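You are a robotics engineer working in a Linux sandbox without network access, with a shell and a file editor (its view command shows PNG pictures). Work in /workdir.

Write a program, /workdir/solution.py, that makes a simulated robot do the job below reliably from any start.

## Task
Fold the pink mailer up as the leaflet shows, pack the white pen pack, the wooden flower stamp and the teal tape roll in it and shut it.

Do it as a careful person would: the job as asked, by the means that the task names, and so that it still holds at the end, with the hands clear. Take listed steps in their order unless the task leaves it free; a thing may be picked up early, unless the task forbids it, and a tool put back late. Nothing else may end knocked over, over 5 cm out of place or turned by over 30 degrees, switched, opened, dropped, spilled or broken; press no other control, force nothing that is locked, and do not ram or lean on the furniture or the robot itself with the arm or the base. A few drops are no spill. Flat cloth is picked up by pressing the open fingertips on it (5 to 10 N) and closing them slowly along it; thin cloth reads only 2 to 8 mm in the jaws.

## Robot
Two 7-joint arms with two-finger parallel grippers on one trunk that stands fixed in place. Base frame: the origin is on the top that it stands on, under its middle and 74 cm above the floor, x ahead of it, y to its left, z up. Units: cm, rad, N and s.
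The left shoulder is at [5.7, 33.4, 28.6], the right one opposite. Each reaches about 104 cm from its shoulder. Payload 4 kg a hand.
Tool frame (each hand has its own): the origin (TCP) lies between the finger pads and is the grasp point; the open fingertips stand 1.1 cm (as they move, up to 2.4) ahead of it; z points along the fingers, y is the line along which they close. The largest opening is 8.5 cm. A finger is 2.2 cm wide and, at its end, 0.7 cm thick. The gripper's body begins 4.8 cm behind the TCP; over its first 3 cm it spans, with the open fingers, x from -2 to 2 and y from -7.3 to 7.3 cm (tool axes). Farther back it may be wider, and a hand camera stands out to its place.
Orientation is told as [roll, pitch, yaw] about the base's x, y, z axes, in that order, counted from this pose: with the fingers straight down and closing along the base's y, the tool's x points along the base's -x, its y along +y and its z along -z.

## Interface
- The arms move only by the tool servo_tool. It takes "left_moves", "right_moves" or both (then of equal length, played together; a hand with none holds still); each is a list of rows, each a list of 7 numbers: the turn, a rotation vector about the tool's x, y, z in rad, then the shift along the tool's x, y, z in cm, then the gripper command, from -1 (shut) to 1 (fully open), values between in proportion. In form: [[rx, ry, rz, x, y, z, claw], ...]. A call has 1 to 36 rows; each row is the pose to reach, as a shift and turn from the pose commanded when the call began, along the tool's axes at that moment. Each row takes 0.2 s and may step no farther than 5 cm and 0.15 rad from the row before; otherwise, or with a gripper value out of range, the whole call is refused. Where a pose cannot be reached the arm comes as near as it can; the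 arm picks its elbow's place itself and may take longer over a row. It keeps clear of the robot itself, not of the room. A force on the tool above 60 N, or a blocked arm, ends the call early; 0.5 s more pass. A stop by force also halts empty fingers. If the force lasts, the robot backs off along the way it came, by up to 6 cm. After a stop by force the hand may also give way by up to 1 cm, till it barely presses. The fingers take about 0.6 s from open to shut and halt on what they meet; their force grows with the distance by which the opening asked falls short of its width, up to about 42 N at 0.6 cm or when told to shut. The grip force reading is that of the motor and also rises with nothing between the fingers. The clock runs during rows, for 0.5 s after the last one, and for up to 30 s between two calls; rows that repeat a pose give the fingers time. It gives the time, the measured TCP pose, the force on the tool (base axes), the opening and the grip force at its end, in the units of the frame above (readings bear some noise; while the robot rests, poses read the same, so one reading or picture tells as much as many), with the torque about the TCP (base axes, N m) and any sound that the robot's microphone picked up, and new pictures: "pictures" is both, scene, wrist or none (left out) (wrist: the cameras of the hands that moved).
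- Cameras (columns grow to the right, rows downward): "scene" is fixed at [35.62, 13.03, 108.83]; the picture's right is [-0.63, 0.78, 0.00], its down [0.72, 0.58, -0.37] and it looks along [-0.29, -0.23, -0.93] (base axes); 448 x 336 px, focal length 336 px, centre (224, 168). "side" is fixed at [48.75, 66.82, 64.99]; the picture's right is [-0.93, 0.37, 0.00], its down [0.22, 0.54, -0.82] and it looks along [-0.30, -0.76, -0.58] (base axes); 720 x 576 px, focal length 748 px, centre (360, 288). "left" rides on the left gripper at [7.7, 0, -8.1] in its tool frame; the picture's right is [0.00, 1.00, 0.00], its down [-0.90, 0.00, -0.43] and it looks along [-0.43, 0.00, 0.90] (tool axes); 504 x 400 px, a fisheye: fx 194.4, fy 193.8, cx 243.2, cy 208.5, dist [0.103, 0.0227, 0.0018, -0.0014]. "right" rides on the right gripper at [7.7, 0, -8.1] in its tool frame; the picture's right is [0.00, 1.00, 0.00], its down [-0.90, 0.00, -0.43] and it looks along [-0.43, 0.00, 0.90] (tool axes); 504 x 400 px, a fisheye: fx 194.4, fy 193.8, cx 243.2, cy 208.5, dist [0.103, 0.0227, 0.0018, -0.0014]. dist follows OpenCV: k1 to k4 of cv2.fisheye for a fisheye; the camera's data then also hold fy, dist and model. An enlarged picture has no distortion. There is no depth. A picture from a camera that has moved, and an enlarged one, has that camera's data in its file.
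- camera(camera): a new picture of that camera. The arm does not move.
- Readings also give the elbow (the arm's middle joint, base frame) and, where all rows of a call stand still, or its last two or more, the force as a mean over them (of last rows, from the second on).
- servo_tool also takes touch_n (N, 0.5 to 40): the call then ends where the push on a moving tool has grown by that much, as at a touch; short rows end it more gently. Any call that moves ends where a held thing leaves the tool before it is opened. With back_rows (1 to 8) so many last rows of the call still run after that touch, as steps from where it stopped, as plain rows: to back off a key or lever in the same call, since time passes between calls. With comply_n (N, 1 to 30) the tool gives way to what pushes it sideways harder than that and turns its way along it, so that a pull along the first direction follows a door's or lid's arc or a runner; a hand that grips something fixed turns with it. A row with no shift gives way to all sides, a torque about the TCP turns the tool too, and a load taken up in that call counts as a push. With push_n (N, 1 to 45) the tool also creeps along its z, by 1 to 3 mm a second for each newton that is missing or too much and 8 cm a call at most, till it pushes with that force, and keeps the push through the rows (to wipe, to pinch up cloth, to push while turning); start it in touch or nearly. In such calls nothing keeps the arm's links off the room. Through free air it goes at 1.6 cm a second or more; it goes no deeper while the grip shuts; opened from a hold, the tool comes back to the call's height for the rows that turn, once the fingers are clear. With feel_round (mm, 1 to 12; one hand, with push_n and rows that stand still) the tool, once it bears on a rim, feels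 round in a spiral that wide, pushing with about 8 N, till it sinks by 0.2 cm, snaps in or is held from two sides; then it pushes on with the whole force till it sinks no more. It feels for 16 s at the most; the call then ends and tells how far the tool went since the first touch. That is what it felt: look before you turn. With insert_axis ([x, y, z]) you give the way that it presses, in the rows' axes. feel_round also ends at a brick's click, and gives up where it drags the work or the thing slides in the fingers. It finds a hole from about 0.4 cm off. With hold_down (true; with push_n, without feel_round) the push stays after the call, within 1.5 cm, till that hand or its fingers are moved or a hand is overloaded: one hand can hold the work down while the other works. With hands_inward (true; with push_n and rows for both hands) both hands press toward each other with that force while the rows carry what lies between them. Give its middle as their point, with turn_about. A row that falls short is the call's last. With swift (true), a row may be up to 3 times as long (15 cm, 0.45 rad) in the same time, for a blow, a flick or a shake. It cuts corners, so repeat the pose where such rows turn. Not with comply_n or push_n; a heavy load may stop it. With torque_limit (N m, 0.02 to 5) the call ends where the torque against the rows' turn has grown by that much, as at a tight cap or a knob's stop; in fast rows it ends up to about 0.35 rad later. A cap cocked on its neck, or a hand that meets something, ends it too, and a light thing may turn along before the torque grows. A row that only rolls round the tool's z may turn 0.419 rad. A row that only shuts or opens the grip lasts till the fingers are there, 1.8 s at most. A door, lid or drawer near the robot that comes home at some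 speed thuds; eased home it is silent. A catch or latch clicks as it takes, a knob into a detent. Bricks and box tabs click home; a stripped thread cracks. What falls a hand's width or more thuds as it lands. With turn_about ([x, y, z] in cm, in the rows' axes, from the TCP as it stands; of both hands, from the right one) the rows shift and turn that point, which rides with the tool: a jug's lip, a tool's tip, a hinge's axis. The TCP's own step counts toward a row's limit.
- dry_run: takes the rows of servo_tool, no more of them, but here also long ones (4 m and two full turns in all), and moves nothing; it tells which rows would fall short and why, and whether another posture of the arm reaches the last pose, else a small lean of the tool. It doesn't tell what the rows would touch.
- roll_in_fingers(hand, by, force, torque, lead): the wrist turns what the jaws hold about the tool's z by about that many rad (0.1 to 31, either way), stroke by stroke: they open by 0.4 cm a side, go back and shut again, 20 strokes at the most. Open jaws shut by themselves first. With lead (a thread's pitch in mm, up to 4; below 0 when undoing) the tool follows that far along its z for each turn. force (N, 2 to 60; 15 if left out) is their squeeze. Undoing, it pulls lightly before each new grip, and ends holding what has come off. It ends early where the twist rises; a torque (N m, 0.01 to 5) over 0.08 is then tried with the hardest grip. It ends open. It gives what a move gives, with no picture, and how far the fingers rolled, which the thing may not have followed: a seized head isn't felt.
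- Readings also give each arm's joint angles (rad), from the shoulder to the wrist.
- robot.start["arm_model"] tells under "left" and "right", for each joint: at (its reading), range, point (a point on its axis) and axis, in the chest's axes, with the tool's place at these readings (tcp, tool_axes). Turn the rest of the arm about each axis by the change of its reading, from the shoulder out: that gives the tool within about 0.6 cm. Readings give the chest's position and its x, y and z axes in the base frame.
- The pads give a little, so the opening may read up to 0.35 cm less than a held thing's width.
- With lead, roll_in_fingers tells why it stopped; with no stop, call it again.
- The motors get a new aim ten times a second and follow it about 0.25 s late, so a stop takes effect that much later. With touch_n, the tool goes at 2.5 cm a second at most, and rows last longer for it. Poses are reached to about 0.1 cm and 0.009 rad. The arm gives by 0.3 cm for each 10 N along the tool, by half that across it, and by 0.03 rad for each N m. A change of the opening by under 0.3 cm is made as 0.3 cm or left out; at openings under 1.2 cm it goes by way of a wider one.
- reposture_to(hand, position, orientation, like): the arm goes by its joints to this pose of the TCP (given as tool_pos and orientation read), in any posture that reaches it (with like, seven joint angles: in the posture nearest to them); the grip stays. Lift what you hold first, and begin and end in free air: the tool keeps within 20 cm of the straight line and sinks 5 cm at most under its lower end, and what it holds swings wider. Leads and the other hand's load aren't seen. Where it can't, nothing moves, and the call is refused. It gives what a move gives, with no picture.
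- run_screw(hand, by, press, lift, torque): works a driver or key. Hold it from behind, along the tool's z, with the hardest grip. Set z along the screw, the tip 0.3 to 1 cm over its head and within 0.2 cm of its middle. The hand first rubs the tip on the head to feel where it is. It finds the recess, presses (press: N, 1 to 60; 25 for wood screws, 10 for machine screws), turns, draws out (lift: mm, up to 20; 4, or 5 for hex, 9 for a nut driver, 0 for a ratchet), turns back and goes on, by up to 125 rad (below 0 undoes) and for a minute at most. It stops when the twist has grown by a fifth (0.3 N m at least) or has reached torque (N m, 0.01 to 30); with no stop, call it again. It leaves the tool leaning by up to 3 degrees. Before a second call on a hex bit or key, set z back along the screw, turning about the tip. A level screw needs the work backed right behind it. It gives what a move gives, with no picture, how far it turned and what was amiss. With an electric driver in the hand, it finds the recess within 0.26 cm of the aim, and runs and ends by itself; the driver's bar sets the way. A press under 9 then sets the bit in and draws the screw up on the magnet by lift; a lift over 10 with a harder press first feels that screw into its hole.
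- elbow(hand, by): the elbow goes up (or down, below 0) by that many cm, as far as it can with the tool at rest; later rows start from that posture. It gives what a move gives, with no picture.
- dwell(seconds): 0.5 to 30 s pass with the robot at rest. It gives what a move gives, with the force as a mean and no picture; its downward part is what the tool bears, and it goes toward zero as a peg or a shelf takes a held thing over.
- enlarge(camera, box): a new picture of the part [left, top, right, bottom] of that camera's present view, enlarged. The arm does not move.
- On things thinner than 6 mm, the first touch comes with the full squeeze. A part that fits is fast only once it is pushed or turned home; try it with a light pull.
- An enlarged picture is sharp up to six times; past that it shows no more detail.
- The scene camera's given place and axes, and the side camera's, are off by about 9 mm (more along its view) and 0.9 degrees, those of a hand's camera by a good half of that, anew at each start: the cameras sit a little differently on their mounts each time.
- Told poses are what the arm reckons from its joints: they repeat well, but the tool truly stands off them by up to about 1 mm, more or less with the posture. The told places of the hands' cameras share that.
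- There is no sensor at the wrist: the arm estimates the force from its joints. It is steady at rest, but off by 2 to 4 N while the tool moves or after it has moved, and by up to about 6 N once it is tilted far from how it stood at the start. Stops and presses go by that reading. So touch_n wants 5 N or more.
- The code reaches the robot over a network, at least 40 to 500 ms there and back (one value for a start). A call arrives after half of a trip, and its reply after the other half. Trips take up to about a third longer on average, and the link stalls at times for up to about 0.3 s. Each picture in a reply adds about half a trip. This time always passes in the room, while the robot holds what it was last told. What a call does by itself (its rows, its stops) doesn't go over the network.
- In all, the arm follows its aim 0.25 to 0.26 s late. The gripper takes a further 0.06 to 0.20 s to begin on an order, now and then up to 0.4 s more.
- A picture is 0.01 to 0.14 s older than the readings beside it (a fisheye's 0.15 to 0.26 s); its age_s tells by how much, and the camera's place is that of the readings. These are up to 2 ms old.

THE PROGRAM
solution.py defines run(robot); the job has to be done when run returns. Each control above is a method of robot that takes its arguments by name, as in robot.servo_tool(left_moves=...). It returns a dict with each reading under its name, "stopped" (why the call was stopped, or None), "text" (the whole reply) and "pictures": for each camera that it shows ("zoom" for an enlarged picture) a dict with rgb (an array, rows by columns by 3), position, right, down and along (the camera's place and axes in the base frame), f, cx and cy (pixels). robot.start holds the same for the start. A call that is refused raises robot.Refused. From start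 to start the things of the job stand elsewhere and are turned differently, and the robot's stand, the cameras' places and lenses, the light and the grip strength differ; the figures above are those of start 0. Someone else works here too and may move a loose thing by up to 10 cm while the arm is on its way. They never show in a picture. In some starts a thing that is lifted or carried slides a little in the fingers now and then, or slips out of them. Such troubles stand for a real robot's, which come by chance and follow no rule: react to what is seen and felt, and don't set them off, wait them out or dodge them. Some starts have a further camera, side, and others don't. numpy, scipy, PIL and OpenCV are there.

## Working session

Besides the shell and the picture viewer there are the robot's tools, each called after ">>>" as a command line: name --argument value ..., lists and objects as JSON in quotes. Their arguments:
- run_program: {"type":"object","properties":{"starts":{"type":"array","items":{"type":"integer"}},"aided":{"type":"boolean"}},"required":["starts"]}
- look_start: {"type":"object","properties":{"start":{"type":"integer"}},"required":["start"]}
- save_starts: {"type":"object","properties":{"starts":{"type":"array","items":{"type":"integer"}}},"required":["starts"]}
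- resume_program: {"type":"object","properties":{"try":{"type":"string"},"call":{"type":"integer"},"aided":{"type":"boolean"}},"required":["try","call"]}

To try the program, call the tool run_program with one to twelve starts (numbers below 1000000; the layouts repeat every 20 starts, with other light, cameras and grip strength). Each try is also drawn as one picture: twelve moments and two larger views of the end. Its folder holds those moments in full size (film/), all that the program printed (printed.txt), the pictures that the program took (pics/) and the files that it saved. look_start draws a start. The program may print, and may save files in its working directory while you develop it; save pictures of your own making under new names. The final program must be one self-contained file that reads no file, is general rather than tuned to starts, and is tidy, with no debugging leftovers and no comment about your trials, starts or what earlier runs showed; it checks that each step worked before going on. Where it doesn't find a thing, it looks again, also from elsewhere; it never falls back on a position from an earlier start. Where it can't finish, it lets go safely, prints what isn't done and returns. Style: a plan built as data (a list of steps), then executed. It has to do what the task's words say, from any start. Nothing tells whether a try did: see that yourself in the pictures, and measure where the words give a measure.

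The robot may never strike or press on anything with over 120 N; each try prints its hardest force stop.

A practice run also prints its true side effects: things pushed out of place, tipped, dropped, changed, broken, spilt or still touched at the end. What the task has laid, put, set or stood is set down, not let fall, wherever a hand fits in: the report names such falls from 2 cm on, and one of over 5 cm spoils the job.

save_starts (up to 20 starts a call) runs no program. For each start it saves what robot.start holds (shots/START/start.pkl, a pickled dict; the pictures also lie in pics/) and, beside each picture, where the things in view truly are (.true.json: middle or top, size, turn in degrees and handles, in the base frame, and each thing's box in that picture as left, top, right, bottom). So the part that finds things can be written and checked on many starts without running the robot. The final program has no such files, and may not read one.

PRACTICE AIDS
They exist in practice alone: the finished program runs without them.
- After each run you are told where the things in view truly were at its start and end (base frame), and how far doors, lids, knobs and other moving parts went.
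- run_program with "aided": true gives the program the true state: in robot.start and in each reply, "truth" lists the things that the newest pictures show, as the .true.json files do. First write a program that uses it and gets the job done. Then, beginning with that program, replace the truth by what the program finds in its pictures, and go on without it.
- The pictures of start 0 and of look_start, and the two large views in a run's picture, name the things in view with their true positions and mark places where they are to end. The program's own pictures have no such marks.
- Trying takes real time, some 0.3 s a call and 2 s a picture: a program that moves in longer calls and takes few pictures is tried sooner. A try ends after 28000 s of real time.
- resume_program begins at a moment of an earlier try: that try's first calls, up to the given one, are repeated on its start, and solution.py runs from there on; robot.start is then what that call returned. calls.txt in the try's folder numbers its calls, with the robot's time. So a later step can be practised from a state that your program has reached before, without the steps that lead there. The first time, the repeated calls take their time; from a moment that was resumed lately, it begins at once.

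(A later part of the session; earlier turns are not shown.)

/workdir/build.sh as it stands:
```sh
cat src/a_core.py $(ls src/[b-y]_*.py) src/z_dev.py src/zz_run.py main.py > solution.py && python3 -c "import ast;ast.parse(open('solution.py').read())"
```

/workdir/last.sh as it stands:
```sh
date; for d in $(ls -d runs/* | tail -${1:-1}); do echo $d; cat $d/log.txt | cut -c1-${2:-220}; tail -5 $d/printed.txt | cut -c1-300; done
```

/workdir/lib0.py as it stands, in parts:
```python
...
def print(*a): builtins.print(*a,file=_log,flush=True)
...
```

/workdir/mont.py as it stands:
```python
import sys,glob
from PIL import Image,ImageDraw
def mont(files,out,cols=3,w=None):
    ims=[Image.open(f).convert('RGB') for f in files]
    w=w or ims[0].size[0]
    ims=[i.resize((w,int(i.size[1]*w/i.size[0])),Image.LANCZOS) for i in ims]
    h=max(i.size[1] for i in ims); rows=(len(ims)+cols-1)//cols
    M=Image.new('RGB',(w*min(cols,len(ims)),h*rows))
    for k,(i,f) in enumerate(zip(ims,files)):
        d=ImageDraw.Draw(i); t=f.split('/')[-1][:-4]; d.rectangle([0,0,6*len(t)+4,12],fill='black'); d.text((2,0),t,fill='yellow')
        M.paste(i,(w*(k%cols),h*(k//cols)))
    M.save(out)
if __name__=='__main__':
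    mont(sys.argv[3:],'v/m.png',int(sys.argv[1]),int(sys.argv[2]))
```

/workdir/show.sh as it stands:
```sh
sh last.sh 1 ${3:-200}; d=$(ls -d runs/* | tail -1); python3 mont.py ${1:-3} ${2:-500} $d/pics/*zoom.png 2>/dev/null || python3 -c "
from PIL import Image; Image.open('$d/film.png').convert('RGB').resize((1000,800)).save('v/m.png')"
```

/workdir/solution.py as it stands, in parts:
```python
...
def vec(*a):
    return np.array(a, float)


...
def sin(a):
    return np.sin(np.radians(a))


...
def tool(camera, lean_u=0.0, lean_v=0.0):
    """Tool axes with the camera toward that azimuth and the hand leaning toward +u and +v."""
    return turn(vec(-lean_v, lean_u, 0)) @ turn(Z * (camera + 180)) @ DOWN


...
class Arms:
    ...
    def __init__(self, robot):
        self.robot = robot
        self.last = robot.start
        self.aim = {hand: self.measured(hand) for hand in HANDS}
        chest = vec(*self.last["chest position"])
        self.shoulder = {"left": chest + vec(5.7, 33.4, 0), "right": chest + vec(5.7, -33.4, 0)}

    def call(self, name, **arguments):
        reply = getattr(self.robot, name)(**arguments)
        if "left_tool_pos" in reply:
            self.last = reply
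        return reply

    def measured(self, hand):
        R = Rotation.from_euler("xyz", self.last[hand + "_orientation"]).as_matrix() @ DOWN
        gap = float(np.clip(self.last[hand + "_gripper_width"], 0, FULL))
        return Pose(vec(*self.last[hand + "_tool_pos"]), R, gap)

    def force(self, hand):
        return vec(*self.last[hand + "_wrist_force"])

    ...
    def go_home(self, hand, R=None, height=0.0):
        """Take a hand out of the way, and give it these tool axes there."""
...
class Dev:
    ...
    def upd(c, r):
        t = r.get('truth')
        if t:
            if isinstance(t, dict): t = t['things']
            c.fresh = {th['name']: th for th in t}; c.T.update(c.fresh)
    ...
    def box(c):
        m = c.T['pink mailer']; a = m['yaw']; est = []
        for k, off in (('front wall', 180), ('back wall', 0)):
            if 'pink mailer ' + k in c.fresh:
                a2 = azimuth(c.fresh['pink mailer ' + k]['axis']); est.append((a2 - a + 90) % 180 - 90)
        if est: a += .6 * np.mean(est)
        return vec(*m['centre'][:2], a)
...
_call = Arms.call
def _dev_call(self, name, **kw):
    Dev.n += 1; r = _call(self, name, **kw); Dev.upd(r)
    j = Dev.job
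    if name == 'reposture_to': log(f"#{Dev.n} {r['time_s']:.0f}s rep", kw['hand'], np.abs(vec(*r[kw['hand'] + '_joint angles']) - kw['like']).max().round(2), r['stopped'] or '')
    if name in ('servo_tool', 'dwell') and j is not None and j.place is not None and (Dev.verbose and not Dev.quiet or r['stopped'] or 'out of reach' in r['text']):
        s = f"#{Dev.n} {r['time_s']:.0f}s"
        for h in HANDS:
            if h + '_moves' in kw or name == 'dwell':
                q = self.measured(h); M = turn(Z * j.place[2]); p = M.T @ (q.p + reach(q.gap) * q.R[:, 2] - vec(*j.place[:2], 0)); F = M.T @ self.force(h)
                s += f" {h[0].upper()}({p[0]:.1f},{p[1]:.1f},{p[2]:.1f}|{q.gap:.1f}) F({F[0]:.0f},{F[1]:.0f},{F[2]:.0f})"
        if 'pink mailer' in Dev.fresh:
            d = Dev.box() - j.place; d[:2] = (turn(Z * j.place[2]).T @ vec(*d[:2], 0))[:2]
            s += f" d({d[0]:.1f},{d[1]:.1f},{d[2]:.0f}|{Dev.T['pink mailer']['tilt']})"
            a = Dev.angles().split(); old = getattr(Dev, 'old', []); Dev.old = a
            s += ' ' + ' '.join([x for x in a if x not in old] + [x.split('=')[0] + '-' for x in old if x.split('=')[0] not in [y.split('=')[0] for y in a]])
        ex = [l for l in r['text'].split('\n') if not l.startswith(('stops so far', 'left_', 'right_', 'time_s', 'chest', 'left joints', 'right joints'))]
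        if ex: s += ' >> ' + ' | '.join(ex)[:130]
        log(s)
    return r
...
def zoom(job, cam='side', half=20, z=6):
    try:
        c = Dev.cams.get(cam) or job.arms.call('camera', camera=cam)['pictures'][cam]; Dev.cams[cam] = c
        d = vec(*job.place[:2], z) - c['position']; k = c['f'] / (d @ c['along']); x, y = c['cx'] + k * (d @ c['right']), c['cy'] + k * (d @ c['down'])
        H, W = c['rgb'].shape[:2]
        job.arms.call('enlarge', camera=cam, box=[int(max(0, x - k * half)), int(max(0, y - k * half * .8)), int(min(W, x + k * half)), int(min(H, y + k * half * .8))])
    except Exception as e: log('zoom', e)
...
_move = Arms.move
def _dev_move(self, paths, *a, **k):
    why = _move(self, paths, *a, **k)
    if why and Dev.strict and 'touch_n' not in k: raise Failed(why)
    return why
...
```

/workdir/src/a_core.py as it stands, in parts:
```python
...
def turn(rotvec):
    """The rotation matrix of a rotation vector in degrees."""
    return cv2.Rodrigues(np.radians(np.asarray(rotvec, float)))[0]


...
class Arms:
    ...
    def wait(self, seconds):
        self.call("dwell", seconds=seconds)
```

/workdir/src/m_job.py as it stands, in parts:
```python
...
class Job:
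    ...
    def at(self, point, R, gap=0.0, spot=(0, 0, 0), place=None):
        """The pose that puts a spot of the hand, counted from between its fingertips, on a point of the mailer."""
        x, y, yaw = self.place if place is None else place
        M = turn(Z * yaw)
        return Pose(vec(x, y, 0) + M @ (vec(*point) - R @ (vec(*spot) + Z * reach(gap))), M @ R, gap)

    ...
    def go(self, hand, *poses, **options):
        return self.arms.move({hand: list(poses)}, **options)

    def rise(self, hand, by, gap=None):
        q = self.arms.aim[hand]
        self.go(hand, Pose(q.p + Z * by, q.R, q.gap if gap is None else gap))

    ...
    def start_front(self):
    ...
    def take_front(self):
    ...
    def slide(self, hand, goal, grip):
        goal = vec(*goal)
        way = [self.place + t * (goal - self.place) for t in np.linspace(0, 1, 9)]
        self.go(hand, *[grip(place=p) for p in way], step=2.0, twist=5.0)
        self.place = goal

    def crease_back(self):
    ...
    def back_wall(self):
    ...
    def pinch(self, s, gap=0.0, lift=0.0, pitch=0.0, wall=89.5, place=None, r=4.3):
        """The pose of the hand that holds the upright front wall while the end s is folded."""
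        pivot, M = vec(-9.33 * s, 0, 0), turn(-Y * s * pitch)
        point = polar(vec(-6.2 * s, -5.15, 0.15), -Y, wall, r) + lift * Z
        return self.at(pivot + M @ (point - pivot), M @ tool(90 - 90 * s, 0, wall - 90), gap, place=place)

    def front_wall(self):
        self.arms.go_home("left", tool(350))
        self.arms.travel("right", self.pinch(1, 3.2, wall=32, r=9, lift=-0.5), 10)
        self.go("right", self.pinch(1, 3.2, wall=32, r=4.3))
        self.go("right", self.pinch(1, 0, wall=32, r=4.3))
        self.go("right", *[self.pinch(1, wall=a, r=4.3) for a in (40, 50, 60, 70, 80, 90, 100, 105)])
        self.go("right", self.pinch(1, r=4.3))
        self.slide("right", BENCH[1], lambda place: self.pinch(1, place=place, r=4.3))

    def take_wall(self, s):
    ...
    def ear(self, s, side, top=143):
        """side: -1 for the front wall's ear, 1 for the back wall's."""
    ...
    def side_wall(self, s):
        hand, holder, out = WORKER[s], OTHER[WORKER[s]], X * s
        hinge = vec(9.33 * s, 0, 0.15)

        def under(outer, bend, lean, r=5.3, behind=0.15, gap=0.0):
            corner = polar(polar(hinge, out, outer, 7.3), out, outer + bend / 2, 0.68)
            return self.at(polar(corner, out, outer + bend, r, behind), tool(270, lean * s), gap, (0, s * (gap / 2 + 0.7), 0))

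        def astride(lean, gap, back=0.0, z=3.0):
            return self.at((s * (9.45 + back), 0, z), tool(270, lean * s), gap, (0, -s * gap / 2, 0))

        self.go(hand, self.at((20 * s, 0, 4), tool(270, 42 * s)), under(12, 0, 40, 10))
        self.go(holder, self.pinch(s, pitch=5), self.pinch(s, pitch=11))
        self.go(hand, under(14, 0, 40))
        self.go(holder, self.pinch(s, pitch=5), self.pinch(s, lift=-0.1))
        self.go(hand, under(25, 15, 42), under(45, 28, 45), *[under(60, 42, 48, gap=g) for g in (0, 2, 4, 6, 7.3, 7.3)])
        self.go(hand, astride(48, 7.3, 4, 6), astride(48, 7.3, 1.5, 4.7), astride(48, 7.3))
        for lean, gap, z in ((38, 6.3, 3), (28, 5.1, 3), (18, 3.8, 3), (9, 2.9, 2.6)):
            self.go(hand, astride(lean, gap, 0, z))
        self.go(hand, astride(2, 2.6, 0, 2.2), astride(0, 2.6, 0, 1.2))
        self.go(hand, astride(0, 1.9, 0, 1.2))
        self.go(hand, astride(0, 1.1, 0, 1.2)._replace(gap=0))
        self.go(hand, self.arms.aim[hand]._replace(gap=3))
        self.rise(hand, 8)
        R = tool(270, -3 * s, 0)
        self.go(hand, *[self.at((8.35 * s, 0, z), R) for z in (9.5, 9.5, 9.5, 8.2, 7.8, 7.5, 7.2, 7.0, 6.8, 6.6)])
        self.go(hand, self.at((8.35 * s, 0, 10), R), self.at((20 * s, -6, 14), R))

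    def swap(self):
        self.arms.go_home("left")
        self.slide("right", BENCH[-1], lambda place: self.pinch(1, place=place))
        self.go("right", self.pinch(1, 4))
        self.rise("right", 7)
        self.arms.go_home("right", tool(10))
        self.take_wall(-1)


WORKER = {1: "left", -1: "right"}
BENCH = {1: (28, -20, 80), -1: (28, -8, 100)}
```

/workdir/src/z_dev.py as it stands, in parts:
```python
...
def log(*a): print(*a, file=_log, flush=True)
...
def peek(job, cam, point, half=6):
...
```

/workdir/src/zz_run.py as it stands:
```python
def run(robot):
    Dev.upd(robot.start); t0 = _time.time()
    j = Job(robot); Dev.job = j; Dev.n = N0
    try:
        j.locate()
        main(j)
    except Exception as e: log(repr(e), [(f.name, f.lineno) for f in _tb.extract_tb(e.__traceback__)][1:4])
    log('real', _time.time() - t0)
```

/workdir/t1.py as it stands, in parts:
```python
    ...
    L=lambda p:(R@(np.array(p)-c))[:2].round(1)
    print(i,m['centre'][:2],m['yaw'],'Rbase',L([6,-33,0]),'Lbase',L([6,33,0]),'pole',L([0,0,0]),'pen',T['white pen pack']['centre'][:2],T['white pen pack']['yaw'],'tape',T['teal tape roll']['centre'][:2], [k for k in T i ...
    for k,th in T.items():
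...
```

View /workdir/v/m.png

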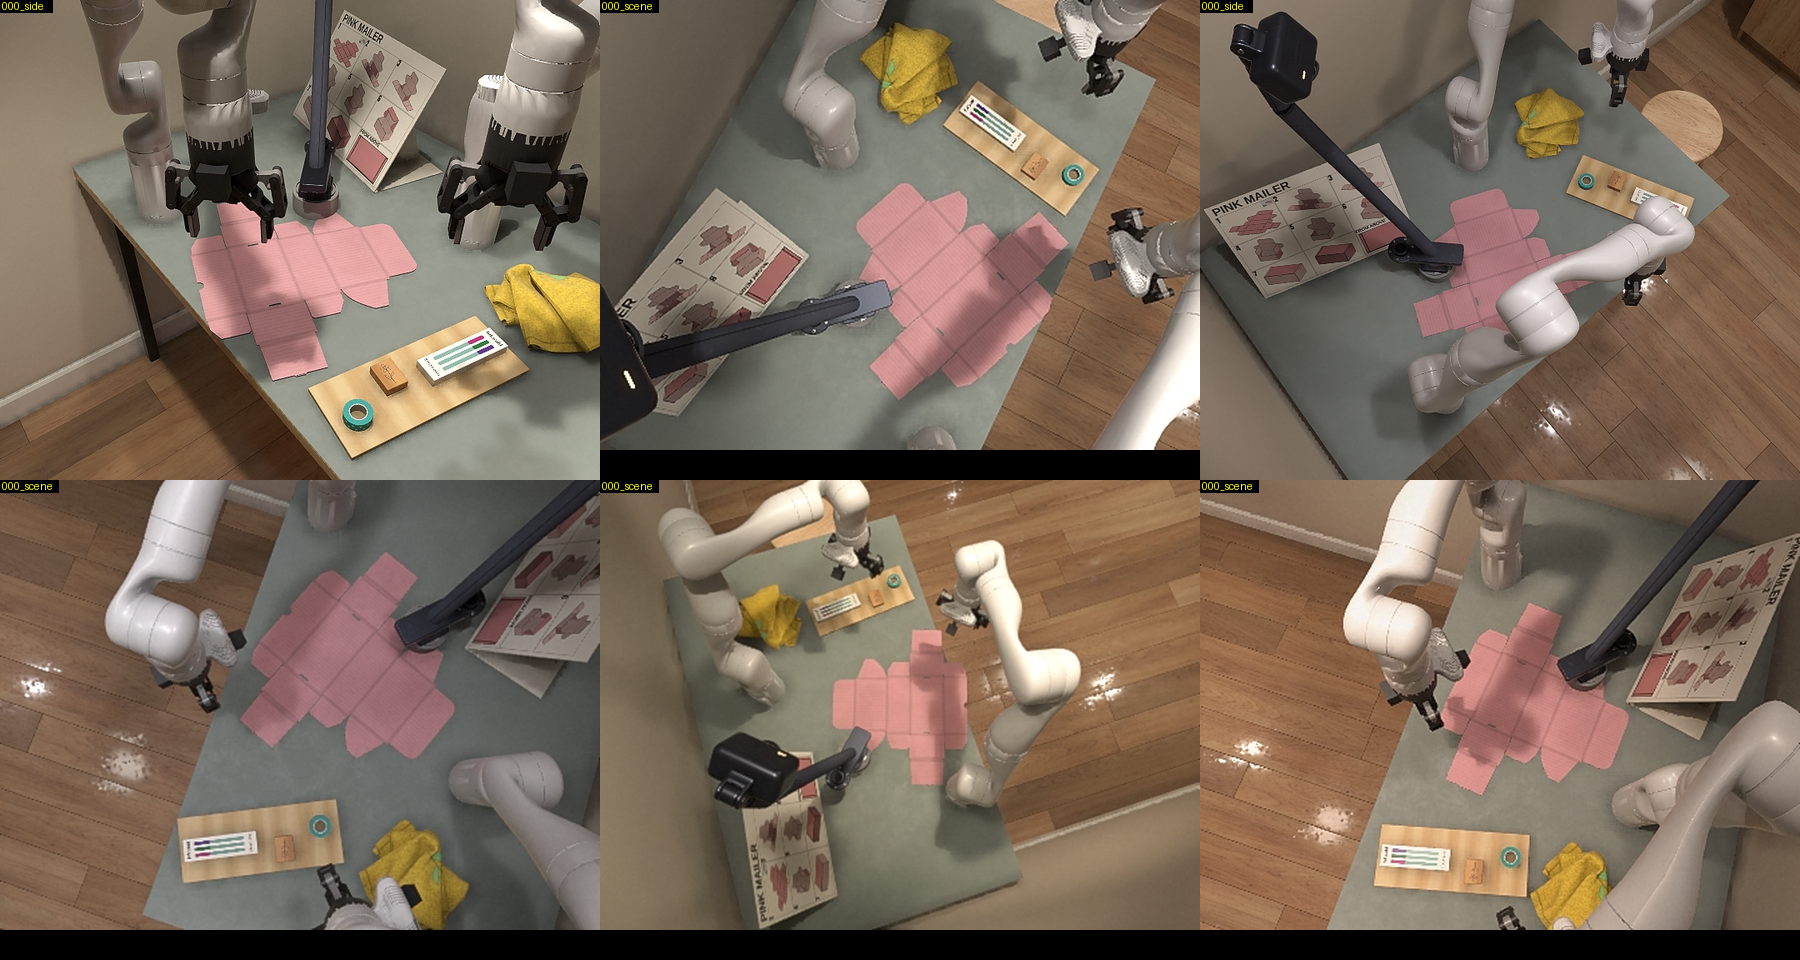

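```bash
cd /workdir && cat > fake.py <<'E'
"""Kinematic stand-in for the robot: reach, joint limits and clearances."""
import pickle, sys, json, glob, traceback, numpy as np, cv2
from scipy.spatial.transform import Rotation
DOWN = np.diag([-1., 1, -1])
rod = lambda v: cv2.Rodrigues(np.asarray(v, float))[0]
def line(a, b, r, name, step=1.5):
    a, b = np.array(a, float), np.array(b, float); n = int(np.linalg.norm(b - a) / step) + 1
    return [(name, a + (b - a) * t, r) for t in np.linspace(0, 1, n + 1)]
FIX = line((0,0,0),(0,0,2),5,'polebase') + line((-8,0,8),(3.5,0,8),2.6,'plate') + line((-.8,0,9),(-14,0,75),2.5,'pole',3)
class Fake:
    class Refused(Exception): pass
    def __init__(s, n, margin=1.0):
        st = pickle.load(open(f'shots/{n}/start.pkl', 'rb')); s.model = st['arm_model']; s.chest = np.array(st['chest position'])
        s.truth = {}
        for f in glob.glob(f'shots/{n}/pics/*.true.json'):
            t = json.load(open(f)); t = t['things'] if isinstance(t, dict) else t
            s.truth.update({x['name']: x for x in t})
        s.q = {h: np.array(st[h + '_joint angles']) for h in ('left', 'right')}; s.gap = {h: 8.5 for h in s.q}; s.t = 0; s.margin = margin
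        s.cmd = {h: s.fk(h, s.q[h])[:2] for h in s.q}; s.start = {**st, **s.reply()}; s.notes = {}; s.diag = n % 20 in (2, 12, 15, 18); s.calls = 0; s.extra = None
    def fk(s, h, q):
        m = s.model[h]; R, t = np.eye(3), s.chest.copy(); P, A = [], []
        for p, a, d in zip(np.array(m['point']), np.array(m['axis']), q - m['at']):
            P.append(R @ p + t); A.append(R @ a); r = rod(a * d); t = t + R @ (p - r @ p); R = R @ r
        return R @ m['tcp'] + t, R @ np.array(m['tool_axes']).T, np.array(P), np.array(A)
    def ik(s, h, p, R, q):
        lim = np.array(s.model[h]['range'])
        for _ in range(25):
            p0, R0, P, A = s.fk(h, q); e = np.r_[(p - p0) / 30, Rotation.from_matrix(R @ R0.T).as_rotvec()]
            if np.abs(e).max() < 3e-4: break
            J = np.vstack([np.cross(A, p0 - P).T / 30, A.T]); d = J.T @ np.linalg.solve(J @ J.T + 1e-4 * np.eye(6), e)
            stuck = ((q <= lim[:, 0]) & (d < 0)) | ((q >= lim[:, 1]) & (d > 0))
            if stuck.any(): J[:, stuck] = 0; d = J.T @ np.linalg.solve(J @ J.T + 1e-3 * np.eye(6), e)
            q = np.clip(q + d * min(1, .2 / np.abs(d).max()), lim[:, 0], lim[:, 1])
        return q, np.abs(e).max() * 30
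    def balls(s, h):
        p, R, P, A = s.fk(h, s.q[h]); g = s.gap[h] / 2; tip = np.interp(s.gap[h], [0, 4, 8.5], [2.4, 2.2, 1.1]); L = []
        for k in (1, -1):
            L += line((0, k * (g + .3), tip - .8), (0, k * (g + 1.2), -2.5), .9, 'finger') + line((0, k * (g * .7 + 1.8), -2.8), (0, k * (4.7 + g * .25), -6.2), 1.6, 'knuckle')
        L += line((0, 0, -8.3), (0, 0, -12), 3.75, 'body') + line((0, 0, -14), (0, 0, -31), 4.5, 'body', 2.5) + [('camera', np.array([8.2, 0, -10.1]), 2.1), ('box', np.array([-3.3, 0, -10.6]), 2.)] + line((6.3, -3, -18), (6.3, 3, -18), 2.2, 'white')
        L = [(n, p + R @ c, r) for n, c, r in L]
        return L + line(P[5], P[3], 4.5, 'forearm', 3) + line(P[3], P[1], 4.7, 'upper', 3)
    def note(s, key, v):
        st = [f for f in traceback.extract_stack() if f.filename.endswith('solution.py') and f.name not in ('run', 'main', 'go', 'move', 'call', '_dev_call', '_dev_move', 'g', 'travel', 'go_home', 'rise', 'slide', 'hold', 'release', '<lambda>', 'execute', 'attempt')]
        k = (' '.join(f'{f.name}:{f.lineno}' for f in st[-2:]), key)
        if k not in s.notes or v < s.notes[k][0]: s.notes[k] = (v, s.t)
    def check(s, moved):
        B = {h: s.balls(h) for h in s.q}
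        def pair(a, b, ta, tb):
            d = np.linalg.norm(np.array([x[1] for x in a])[:, None] - np.array([x[1] for x in b]), axis=2) - np.array([x[2] for x in a])[:, None] - np.array([x[2] for x in b])
            i, k = np.unravel_index(d.argmin(), d.shape)
            if d[i, k] < s.margin: s.note(f'{ta}.{a[i][0]}~{tb}.{b[k][0]}', d[i, k])
        pair(B['left'], B['right'], 'L', 'R')
        for h in moved:
            H = h[0].upper(); pair(B[h], FIX, H, '')
            hand = [b for b in B[h] if b[0] not in ('forearm', 'upper')]
            pair(hand, line((6, 33, 0), (6, 33, 28), 4.8, 'base', 3) + line((6, -33, 0), (6, -33, 28), 4.8, 'base', 3) + [b for b in B[h] if b[0] == 'upper'], H, '')
            lim = np.array(s.model[h]['range']); room = np.degrees(np.minimum(s.q[h] - lim[:, 0], lim[:, 1] - s.q[h]))
            for i in np.flatnonzero(room < [8, 8, 8, 1.5, 8, 5, 8]): s.note(f'{H} joint{i + 1}', room[i])
            bd = s.truth['order board']; M = rod([0, 0, -np.radians(bd['yaw'])])
            for n, c, r in hand:
                on = c[0] < (49 + .81 * c[1] if s.diag else 38)
                if n != 'finger' and on and c[2] - r < .5: s.note(f'{H}.{n}~table', c[2] - r)
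                e = np.abs(M @ (c - np.r_[bd['centre'][:2], 0])) - np.r_[np.array(bd['size'][:2]) / 2 - 1.5, 2.8]; d = np.linalg.norm(np.maximum(e, 0)) - r
                if d < .5 and not getattr(s, 'picking', False): s.note(f'{H}.{n}~board', d)
            if s.extra: s.extra(s, H, hand)
    def reply(s, text=''):
        r = {'time_s': s.t, 'stopped': None, 'text': text, 'truth': list(s.truth.values()), 'chest position': s.chest}
        for h in s.q:
            p, R, P, A = s.fk(h, s.q[h])
            r.update({h + '_tool_pos': p, h + '_orientation': Rotation.from_matrix(R @ DOWN).as_euler('xyz'), h + '_gripper_width': s.gap[h], h + '_wrist_force': [0, 0, 0], h + '_elbow': P[3], h + '_joint angles': s.q[h], h + '_grip_force': 0})
        return r
    def servo_tool(s, **kw):
        hands = [h for h in s.q if h + '_moves' in kw]; c0 = dict(s.cmd); s.calls += 1
        for i in range(len(kw[hands[0] + '_moves'])):
            for h in hands:
                row = np.array(kw[h + '_moves'][i]); p, R = c0[h]; s.cmd[h] = (p + R @ row[3:6], R @ rod(row[:3])); s.gap[h] = (row[6] + 1) * 4.25
                s.q[h], e = s.ik(h, *s.cmd[h], s.q[h])
                if e > .2: s.note(f'{h} REACH', -e)
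            s.t += .2; s.check(hands)
        s.t += 1.0
        return s.reply()
    def reposture_to(s, hand, position, orientation, like):
        s.cmd[hand] = (np.array(position), Rotation.from_euler('xyz', orientation).as_matrix() @ DOWN)
        s.q[hand], e = s.ik(hand, *s.cmd[hand], np.array(like)); s.t += 9; s.check([hand]); s.note(f'{hand} reposture', 0)
        if e > .2: s.note(f'{hand} REACH', -e)
        return s.reply()
    def dwell(s, seconds): s.t += seconds + .5; return s.reply()
    def camera(s, **k): return s.reply()
def load():
    import importlib.util
    sp = importlib.util.spec_from_file_location('solution', 'solution.py'); m = importlib.util.module_from_spec(sp); sp.loader.exec_module(m)
    m.zoom = m.peek = m.snap = lambda *a, **k: None; m.Dev.verbose = False
    return m
def trial(m, n, fn, quiet=False, place=None):
    r = Fake(n); m.Dev.upd(r.start); j = m.Job(r); m.Dev.job = j; j.place = m.Dev.box() if place is None else np.array(place, float); j.locate = lambda *a, **k: None
    fn(j)
    if not quiet:
        print(f'start {n}: {r.t:.0f}s {r.calls} calls')
        for (w, k), (v, t) in r.notes.items(): print(f'  {t:4.0f} {w} {k} {v:.1f}')
    return r
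E
python3 - <<'E'
s=open('/workdir/src/m_job.py').read()
s=s.replace('''        self.go("right", *[self.pinch(1, wall=a, r=4.3) for a in (40, 50, 60, 70, 80, 90, 100, 105)])
        self.go("right", self.pinch(1, r=4.3))
        self.slide("right", BENCH[1], lambda place: self.pinch(1, place=place, r=4.3))
''','''        self.slide("right", BENCH[1], lambda place: self.pinch(1, wall=32, place=place))
        self.go("right", *[self.pinch(1, wall=a) for a in (35, 40, 50, 60, 70, 80, 86, 89.5)])

    def nudge_lid(self, s):
        hand, R = WORKER[s], tool(270, 30 * s, 6)
        self.go(hand, self.at((17 * s, 0, 8), R), self.at((13 * s, 1, 18.5), R), self.at((13 * s, 11, 18.5), R), self.at((8 * s, 11, 14), R))
        self.go(hand, self.at((7.5 * s, 5.3, 14), R), step=1.2)
        self.go(hand, self.at((7.5 * s, 7, 14), R), step=0.4)
        self.go(hand, self.at((7.5 * s, 9, 14), R), self.at((13 * s, 9, 18.5), R), self.at((13 * s, 0, 18.5), R))
''')
s=s.replace('''        way = [self.place + t * (goal - self.place) for t in np.linspace(0, 1, 9)]
        self.go(hand, *[grip(place=p) for p in way], step=2.0, twist=5.0)''','''        n = 6 + int(np.linalg.norm((goal - self.place) * (1, 1, 0.25)))
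        way = [self.place + sin(a) ** 2 * (goal - self.place) for a in np.linspace(0, 90, n)]
        self.go(hand, *[grip(place=p) for p in way[1:]])''')
s=s.replace('''        hinge = vec(9.33 * s, 0, 0.15)''','''        hinge = vec(9.33 * s, -0.5, 0.15)''').replace("(s * (9.45 + back), 0, z)","(s * (9.45 + back), -0.5, z)").replace("(8.35 * s, 0,","(8.35 * s, -0.8,")
s=s.replace('''self.go(hand, self.at((20 * s, 0, 4), tool(270, 42 * s)), under(12, 0, 40, 10))''','''self.go(hand, under(12, 0, 40, 10))''')
open('/workdir/src/m_job.py','w').write(s)
E
cat > main.py <<'E'
N0 = 54
def main(j):
    j.slide("right", BENCH[1], lambda place: j.pinch(1, wall=32, place=place))
    j.go("right", *[j.pinch(1, wall=a) for a in (35, 40, 50, 60, 70, 80, 86, 89.5)])
    j.ear(1, -1); j.ear(1, 1); j.nudge_lid(1); j.side_wall(1); zoom(j, 'scene')
    j.swap()
    j.ear(-1, -1); j.ear(-1, 1); j.side_wall(-1); zoom(j, 'scene'); zoom(j)
E
sh build.sh; cat > k1.py <<'E'
from fake import *
m=load()
def f(j):
    j.arms.go_home("right",m.tool(0)); j.arms.go_home("left",m.tool(0)); j.start_front(); j.take_front(); j.crease_back(); j.back_wall(); j.front_wall()
    j.ear(1, -1); j.ear(1, 1); j.nudge_lid(1); j.side_wall(1); j.swap(); j.ear(-1, -1); j.ear(-1, 1); j.side_wall(-1)
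trial(m,7,f)
E
time python3 k1.py
```

```text
start 7: 322s 107 calls
    11  right reposture 0.0
    21  left reposture 0.0
    37 start_front:264 pry:255 L.camera~R.box 0.9
    39 start_front:264 pry:255 L.camera~R.body 0.4
    39 start_front:264 pry:255 L.camera~R.knuckle 0.1
    52 take_front:274 right reposture 0.0
    72 take_front:279 left reposture 0.0
    85 crease_back:293 L.body~R.knuckle 0.3
    88 crease_back:295 L.body~R.knuckle 0.3
    90 crease_back:296 L.body~R.knuckle 1.0
   112 back_wall:306 right reposture 0.0
   150 front_wall:332 left reposture 0.0
   161 front_wall:333 R joint6 0.7
   161 front_wall:333 right reposture 0.0
   187 ear:363 L joint4 0.7
   230 side_wall:392 L.body~R.white 0.9
   319 side_wall:392 L.white~R.white 0.3
   254 swap:400 right reposture 0.0
   269 ear:361 right reposture 0.0
   318 side_wall:392 L.white~R.body 0.9
real	0m2.327s
user	0m2.099s
sys	0m0.195s
```

```bash
cd /workdir && python3 - <<'E'
s=open('/workdir/src/m_job.py').read()
s=s.replace("M @ tool(90 - 90 * s, 0, wall - 90)","M @ turn(X * (90 - wall)) @ tool(90 - 90 * s, 0 if s > 0 else -6 * s)")
s=s.replace('self.arms.go_home("right", tool(10))','self.arms.go_home("right", tool(10, 5, -30))')
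open('/workdir/src/m_job.py','w').write(s)
E
sh build.sh; python3 k1.py | tail -6
```

```text
   161 front_wall:333 R joint6 0.7
   161 front_wall:333 right reposture 0.0
   187 ear:363 L joint4 0.7
   230 side_wall:392 L.body~R.white 0.9
   231 side_wall:392 L.white~R.white 0.3
   254 swap:400 right reposture 0.0
```

>>> resume_program --try "031_start7" --call 54 --aided true

```text
start 7: the program ran to its end; ended at 268 s after 48 calls; force stops 0; side effects: none; picture: runs/036_start7/film.png
truly, at the start (base frame, cm): pink mailer middle [22.4, -19.7, 0.2], turned 72.0 degrees; white pen pack middle [9.0, 14.7, 1.8], turned 95.0 degrees; pink mailer inside top [22.0, -19.5, 0.3], turned 72.0 degrees; wooden flower stamp middle [21.9, 14.0, 1.8], turned -175.0 degrees; teal tape roll middle [29.3, 18.2, 1.7], turned 95.0 degrees; pink mailer right inner wall middle [28.6, 0.2, 0.2], turned to 0.0 degrees (shut 90.0, open 0.0); pink mailer right wall top middle [27.5, -3.5, 0.2], turned to 0.0 degrees (shut 90.0, open 0.0); pink mailer front wall middle [30.7, -22.3, 0.2], turned to -0.0 degrees (shut 90.0, open 0.0); pink mailer right front ear middle [34.0, -11.5, 0.2], turned to -0.0 degrees (shut 90.0, open 0.0); pink mailer right outer wall middle [26.3, -7.3, 0.2], turned to -0.0 degrees (shut 90.0, open 0.0); pink mailer left front ear middle [27.2, -33.0, 0.2], turned to -0.0 degrees (shut 90.0, open 0.0); order board middle [17.0, 15.5, 0.5], turned 95.0 degrees; pink mailer right back ear middle [17.5, -6.3, 0.2], turned to 0.0 degrees (shut 90.0, open 0.0); pink mailer left outer wall middle [18.4, -32.1, 0.2], turned to -0.0 degrees (shut 90.0, open 0.0); pink mailer left wall top middle [17.2, -35.9, 0.2], turned to 0.0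 degrees (shut 90.0, open 0.0)
truly, at the end (base frame, cm): pink mailer middle [21.7, -1.8, 0.2], turned 81.0 degrees; white pen pack middle [9.0, 14.7, 1.8], turned 95.0 degrees; pink mailer inside top [21.3, -1.8, 0.3], turned 81.0 degrees; wooden flower stamp middle [21.9, 14.0, 1.8], turned -175.0 degrees; teal tape roll middle [29.3, 18.2, 1.7], turned 95.0 degrees; pink mailer front wall middle [29.2, -3.0, 2.8], turned to 46.9 degrees (shut 90.0, open 0.0); pink mailer left inner wall middle [18.4, -22.5, 0.2], turned to 0.4 degrees (shut 90.0, open 0.0); pink mailer left wall top middle [19.0, -18.6, 0.2], turned to 0.7 degrees (shut 90.0, open 0.0); pink mailer right front ear middle [29.0, 6.5, 4.3], turned to 81.3 degrees (shut 90.0, open 0.0); pink mailer left outer wall middle [19.7, -14.7, 0.2], turned to 0.1 degrees (shut 90.0, open 0.0); pink mailer right inner wall middle [23.5, 9.3, 8.1], turned to 59.6 degrees (shut 90.0, open 0.0); pink mailer left front ear middle [27.3, -14.1, 2.7], turned to 1.4 degrees (shut 90.0, open 0.0); pink mailer right outer wall middle [23.5, 9.8, 2.9], turned to 47.4 degrees (shut 90.0, open 0.0); pink mailer right back ear middle [19.5, 8.1, 4.1], turned to 76.8 degrees (shut 90.0, open 0.0); pink mailer back wall middle [15.8, -0.9, 3.7], turned to 77.3 degrees (shut 90.0, open 0.0); pink mailer right wall top middle [23.9, 12.3, 5.9], turned to 41.5 degrees (shut 90.0, open 0.0)
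truly, parts that move: pink mailer right inner wall turns from 90 (shut) to 0 (open) degrees: 0 at the start, 0 to 110.9 on the way, 59.6 at the end; pink mailer right wall top turns from 90 (shut) to 0 (open) degrees: 0 at the start, 0 to 80.5 on the way, 41.5 at the end; pink mailer front wall turns from 90 (shut) to 0 (open) degrees: -0 at the start, -0 to 89.3 on the way, 46.9 at the end; pink mailer right front ear turns from 90 (shut) to 0 (open) degrees: -0 at the start, -0 to 140.5 on the way, 81.3 at the end; pink mailer right outer wall turns from 90 (shut) to 0 (open) degrees: -0 at the start, -0.1 to 89.9 on the way, 47.4 at the end; pink mailer left front ear turns from 90 (shut) to 0 (open) degrees: -0 at the start, -0 to 6.2 on the way, 1.4 at the end; pink mailer right back ear turns from 90 (shut) to 0 (open) degrees: 0 at the start, -32 to 132.8 on the way, 76.8 at the end; pink mailer left outer wall turns from 90 (shut) to 0 (open) degrees: -0 at the start, -0 to 3 on the way, 0.1 at the end
```

```bash
cd /workdir && sh show.sh 3 500
```

```text
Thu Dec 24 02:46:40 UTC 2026
runs/036_start7
  place [ 23.2 -18.6  68.9]
#55 162s R(-4.0,-14.8,2.5|0.3) F(-0,6,3) d(0.4,-5.1,10|1) bw=82 fw=31 lbe=-15
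#56 165s R(-6.2,-5.1,4.5|0.3) F(4,-1,3) d(-0.1,0.1,0|1) bw=80 fw=88
#58 171s L(6.6,-1.7,1.1|0.0) F(2,3,-0) d(-0.2,0.1,0|1) rbe=-15 rfe=140
#59 176s L(6.6,-1.7,1.1|0.0) F(1,3,-0) R(-6.2,-5.1,4.5|0.3) F(-0,-1,5) d(-0.2,0.1,0|1) 
#60 179s L(14.0,-2.1,2.0|0.0) F(-2,2,-2) d(-0.1,0.1,0|1) rfe=82
#62 184s L(6.6,1.4,1.1|0.0) F(1,2,-2) d(-0.2,0.2,0|1) bw=85 rbe=132
#63 189s L(6.5,1.4,1.1|0.0) F(1,1,-1) R(-6.2,-5.1,4.5|0.3) F(1,0,4) d(-0.2,0.2,0|1) rbe=133
#64 191s L(14.1,1.9,2.0|0.0) F(-3,3,-1) d(-0.2,0.2,0|1) bw=84 rbe=77
#65 194s L(7.9,11.0,13.9|0.0) F(-1,1,-1) d(-0.2,0.2,0|1) rfe-
#66 196s L(7.5,5.2,13.9|0.0) F(1,4,0) d(-0.2,0.1,0|1) bw=93 fw=89 l=6
#67 198s L(7.5,6.9,13.9|0.0) F(-2,1,-0) d(-0.2,0.2,0|1) bw=88 fw=88 l=3
#68 200s L(13.0,-0.1,18.5|0.0) F(-1,2,-1) d(-0.1,0.1,0|1) bw=87 rfe=82 rbe-
#69 203s L(27.5,-0.6,3.3|0.0) F(-3,2,1) d(-0.1,0.1,0|1) 
#70 204s R(-7.1,-5.1,5.0|0.3) F(5,-2,5) d(-0.7,0.1,0|6) bw=86 fw=89 low=3 lwt=3 l=2
#71 206s L(23.0,-0.6,2.8|0.0) F(6,2,1) d(-1.4,0.1,0|3) bw=84 fw=86 riw=11 rwt=11 low- lwt- rfe-
#72 207s R(-6.9,-5.1,4.5|0.3) F(-13,-1,4) d(-1.0,0.1,0|1) bw=83 fw=89 riw=13 rwt=12
#73 210s L(15.1,-0.6,9.2|7.4) F(0,3,-0) d(-0.3,0.0,0|1) bw=81 fw=88 rbe=78 rfe=84 riw=21 row=47 rwt=39 l-
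#74 212s L(7.1,-0.7,5.7|7.4) F(1,0,1) d(-0.3,0.0,0|1) bw=78 fw=89 l=2 rbe=86 rfe=88 riw=22 row=79 rwt=71 lbe-
#75 213s L(6.9,-0.7,5.0|6.3) F(0,2,1) d(-0.3,0.0,0|1) rbe=89 rfe=89 riw=23 row=87 rwt=80 l-
#76 214s L(7.2,-0.7,4.2|5.2) F(-0,2,2) d(-0.3,0.0,0|0) lbe=-15 riw=48 row=88 rwt=76
#77 216s L(7.6,-0.7,3.7|3.9) F(-1,2,3) d(-0.3,0.0,-0|1) riw=67
#78 217s L(8.0,-0.7,2.9|3.0) F(-2,3,3) d(-0.3,-0.1,-0|1) riw=85 row=89 rwt=74
#79 218s L(8.1,-0.7,1.2|2.7) F(-1,1,1) d(-0.3,-0.1,-0|1) fw=88 riw=96 rwt=71
#80 220s L(8.5,-0.7,1.2|1.9) F(-3,0,-0) d(-0.3,-0.1,-0|1) riw=103 row=90 rwt=70
#81 221s L(8.8,-0.7,1.2|1.0) F(-5,-0,-0) d(-0.2,-0.0,-0|1) rbe=90 rfe=90 riw=111 rwt=69
#82 223s L(8.9,-0.6,1.3|3.0) F(-3,1,2) d(-0.3,0.0,-0|1) bw=79 rbe=89 rfe=89 riw=107 rwt=66
#83 224s L(9.0,-0.6,9.3|3.0) F(-0,1,-1) d(-0.2,0.1,-0|1) fw=89 rbe=80 rfe=86 riw=63 row=58 rwt=43 lbe-
#84 227s L(7.8,-1.0,7.9|0.0) F(0,4,22) d(-0.3,0.0,-0|0) bw=78 rbe=90 riw=74 row=53 rwt=41
#85 229s L(20.0,-6.1,14.1|0.0) F(-1,1,-2) d(-0.3,0.0,-0|1) bw=79 fw=88 lbe=-15 rfe=85 riw=60 rwt=42 rbe- row-
#88 232s L(32.3,1.6,19.7|0.0) F(-1,-1,0) d(-0.3,0.0,-0|1) rwt-
#89 236s R(7.7,-4.9,4.5|0.3) F(0,1,1) d(11.5,2.0,20|2) rfe=84
#90 238s R(-6.2,-5.1,4.6|4.0) F(0,-0,1) d(-0.2,2.4,-2|0) bw=78 fw=52 rfe=81
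#91 239s R(-6.2,-5.1,11.6|4.0) F(1,-1,-2) d(-0.2,2.4,-2|0) bw=79 fw=51 rwt=42
#92 241s R(-26.5,-11.5,17.8|4.0) F(1,-1,-0) d(-0.2,2.4,-2|0) rbe=77 row=48 bw- fw- lbe-
#93 246s rep right 0.06 
  place [25.7  -8.6  98.03]
#95 249s L(6.2,-5.3,4.5|5.0) F(-1,1,0) d(0.0,0.0,0|0) bw=79 fw=50 row=46
#96 251s L(6.2,-5.3,4.4|0.0) F(-1,1,0) d(0.0,0.0,0|0) 
#98 257s R(-6.6,-1.6,1.1|0.0) F(3,1,2) d(7.7,3.0,-17|2) bw=77 fw=48 lfe=6 row=47
#99 262s L(6.2,-5.3,4.4|0.0) F(-1,1,1) R(-6.6,-1.6,1.1|0.0) F(3,1,2) d(7.7,3.0,-17|2) 
#100 264s R(-14.0,-1.9,2.0|0.0) F(3,1,2) d(7.3,3.0,-17|0) fw=47 lfe-
#102 268s R(-15.1,8.8,1.1|0.0) F(4,1,4) d(7.3,3.0,-17|0)  >> right hand out of reach, approached as far as the arm can: row 4 (row 4: joint 4 at its end (1 is at the shoulder); short by 2.6 c
Failed('out of reach') [('main', 516), ('ear', 363), ('go', 221)]
real 297.159277677536
```

View /workdir/v/m.png

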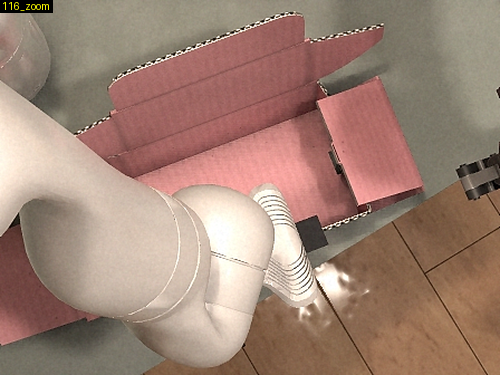

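```bash
cd /workdir && cat > main.py <<'E'
N0 = 80
def main(j):
    s=1; hand='left'
    def astride(lean, gap, back=0.0, z=3.0):
        return j.at((s * (9.45 + back), -0.5, z), tool(270, lean * s), gap, (0, -s * gap / 2, 0))
    j.go(hand, astride(0, 1.1, 0, 1.4)._replace(gap=0)); log(j.arms.last['left_grip_force'])
    for z in (1.0, 0.7, 0.4, 0.1, -0.2):
        j.go(hand, astride(0, 1.1, 0, z)._replace(gap=0))
    j.go(hand, astride(0, 1.1, 0, 0.9)._replace(gap=0))
    j.go(hand, j.arms.aim[hand]._replace(gap=3))
    j.rise(hand, 8)
    j.go("right", j.arms.aim['right']._replace(gap=4))
    j.arms.wait(5)
E
sh build.sh
```

```text
(no output)
```

>>> resume_program --try "036_start7" --call 80 --aided true

```text
start 7: the program ran to its end; ended at 240 s after 11 calls; force stops 0; side effects: mailer right inner is still touched; picture: runs/037_start7/film.png
truly, at the start (base frame, cm): pink mailer middle [22.4, -19.7, 0.2], turned 72.0 degrees; white pen pack middle [9.0, 14.7, 1.8], turned 95.0 degrees; pink mailer inside top [22.0, -19.5, 0.3], turned 72.0 degrees; wooden flower stamp middle [21.9, 14.0, 1.8], turned -175.0 degrees; teal tape roll middle [29.3, 18.2, 1.7], turned 95.0 degrees; pink mailer right inner wall middle [28.6, 0.2, 0.2], turned to 0.0 degrees (shut 90.0, open 0.0); pink mailer right wall top middle [27.5, -3.5, 0.2], turned to 0.0 degrees (shut 90.0, open 0.0); pink mailer front wall middle [30.7, -22.3, 0.2], turned to -0.0 degrees (shut 90.0, open 0.0); pink mailer right front ear middle [34.0, -11.5, 0.2], turned to -0.0 degrees (shut 90.0, open 0.0); pink mailer right outer wall middle [26.3, -7.3, 0.2], turned to -0.0 degrees (shut 90.0, open 0.0); pink mailer left front ear middle [27.2, -33.0, 0.2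], turned to -0.0 degrees (shut 90.0, open 0.0); order board middle [17.0, 15.5, 0.5], turned 95.0 degrees; pink mailer right back ear middle [17.5, -6.3, 0.2], turned to 0.0 degrees (shut 90.0, open 0.0); pink mailer left outer wall middle [18.4, -32.1, 0.2], turned to -0.0 degrees (shut 90.0, open 0.0); pink mailer left wall top middle [17.2, -35.9, 0.2], turned to 0.0 degrees (shut 90.0, open 0.0)
truly, at the end (base frame, cm): pink mailer middle [25.4, -19.7, 0.2], turned 73.0 degrees; white pen pack middle [9.0, 14.7, 1.8], turned 95.0 degrees; pink mailer inside top [25.1, -19.5, 0.3], turned 73.0 degrees; wooden flower stamp middle [21.9, 14.0, 1.8], turned -175.0 degrees; teal tape roll middle [29.3, 18.2, 1.7], turned 95.0 degrees; pink mailer right inner wall middle [28.5, -9.8, 7.7], turned to 67.6 degrees (shut 90.0, open 0.0); pink mailer front wall middle [32.5, -21.9, 3.0], turned to 51.2 degrees (shut 90.0, open 0.0); pink mailer right wall top middle [29.5, -6.5, 6.3], turned to 42.5 degrees (shut 90.0, open 0.0); pink mailer left front ear middle [29.1, -32.6, 2.9], turned to 0.2 degrees (shut 90.0, open 0.0); pink mailer right front ear middle [33.5, -12.4, 4.3], turned to 81.4 degrees (shut 90.0, open 0.0); pink mailer right outer wall middle [28.9, -8.6, 3.1], turned to 52.4 degrees (shut 90.0, open 0.0); pink mailer right back ear middle [24.8, -9.6, 4.0], turned to 78.2 degrees (shut 90.0, open 0.0); pink mailer right lid wing middle [21.6, -7.1, 12.1], turned to 0.2 degrees (shut 90.0, open 0.0); pink mailer lid middle [18.4, -17.5, 12.2], turned to 0.9 degrees (shut 90.0, open 0.0); pink mailer left outer wall middle [21.6, -32.1, 0.2], turned to 0.1 degrees (shut 90.0, open 0.0); pink mailer back wall middle [19.8, -17.9, 3.8], turned to 79.1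 degrees (shut 90.0, open 0.0)
truly, parts that move: pink mailer right inner wall turns from 90 (shut) to 0 (open) degrees: 0 at the start, 0 to 111.7 on the way, 67.6 at the end; pink mailer right wall top turns from 90 (shut) to 0 (open) degrees: 0 at the start, 0 to 80.5 on the way, 42.5 at the end; pink mailer front wall turns from 90 (shut) to 0 (open) degrees: -0 at the start, -0 to 89.3 on the way, 51.2 at the end; pink mailer right front ear turns from 90 (shut) to 0 (open) degrees: -0 at the start, -0 to 140.5 on the way, 81.4 at the end; pink mailer right outer wall turns from 90 (shut) to 0 (open) degrees: -0 at the start, -0.1 to 90 on the way, 52.4 at the end; pink mailer left front ear turns from 90 (shut) to 0 (open) degrees: -0 at the start, -0 to 0.2 on the way, 0.2 at the end; pink mailer right back ear turns from 90 (shut) to 0 (open) degrees: 0 at the start, -14.8 to 132.8 on the way, 78.2 at the end; pink mailer left outer wall turns from 90 (shut) to 0 (open) degrees: -0 at the start, -0 to 3 on the way, 0.1 at the end
```

```bash
cd /workdir && sh last.sh 1
```

```text
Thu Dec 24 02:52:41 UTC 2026
runs/037_start7
  place [ 28.   -20.3   79.76]
#81 222s L(9.0,-0.5,1.4|0.9) F(1,-1,-4) d(-0.0,0.1,0|1) bw=79 fw=88 lbe=-15 rbe=90 rfe=90 riw=111 row=90 rwt=69
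21.6
#82 223s L(8.9,-0.5,1.1|0.9) F(3,-0,2) d(-0.1,0.1,0|1) 
#83 224s L(8.9,-0.5,1.1|0.9) F(4,1,7) d(-0.2,0.1,0|0) 
#84 225s L(8.8,-0.5,1.1|0.9) F(4,-0,10) d(-0.2,0.1,0|0) fw=89
#85 227s L(8.8,-0.5,1.1|0.9) F(6,1,16) d(-0.2,0.1,0|0) riw=112 rwt=68
#86 228s L(8.8,-0.6,1.1|0.9) F(6,3,22) d(-0.2,0.1,0|0) 
#87 229s L(8.8,-0.5,1.1|0.9) F(2,0,3) d(-0.2,0.1,0|0) 
#88 231s L(8.9,-0.5,1.0|3.0) F(-2,0,1) d(0.0,0.0,0|1) bw=80 fw=88 rbe=89 rfe=89 riw=105 rwt=66
#89 233s L(9.0,-0.5,9.0|3.0) F(-1,-1,-0) d(-0.0,0.1,0|1) fw=89 rbe=79 rfe=86 riw=68 row=55 rwt=42 lbe-
#90 234s R(-5.9,-5.1,4.6|4.0) F(2,-1,0) d(0.1,2.7,-7|0) bw=79 fw=51 rbe=78 rfe=81 row=52
#91 240s L(9.0,-0.5,9.0|3.0) F(-0,-1,-0) R(-5.9,-5.1,4.6|4.0) F(2,-1,1) d(0.1,2.7,-7|0) 
real 56.55943155288696
```

```bash
cd /workdir && cat > main.py <<'E'
N0 = 79
def main(j):
    s=1; hand='left'
    def astride(lean, gap, back=0.0, z=3.0):
        return j.at((s * (9.45 + back), -0.5, z), tool(270, lean * s), gap, (0, -s * gap / 2, 0))
    for z in (0.8, 0.5, 0.2, -0.1):
        j.go(hand, astride(0, 2.6, 0, z))
    peek(j,'right',(7.5,0,3),8)
    j.go(hand, astride(0, 1.9, 0, 0.1))
    j.go(hand, astride(0, 1.1, 0, 0.1)._replace(gap=0)); log(j.arms.last['left_grip_force'])
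    j.go(hand, astride(0, 1.1, 0, 0.1)._replace(gap=0.9)); log(j.arms.last['left_grip_force'])
    j.go(hand, astride(0, 1.1, 0, -0.4)._replace(gap=0.9))
    j.go(hand, astride(0, 1.1, 0, -0.4)._replace(gap=1.25))
    j.go(hand, astride(0, 1.1, 0, 0.9)._replace(gap=3))
    j.rise(hand, 8)
    j.go("right", j.arms.aim['right']._replace(gap=4))
    j.arms.wait(5)
E
sh build.sh
```

```text
(no output)
```

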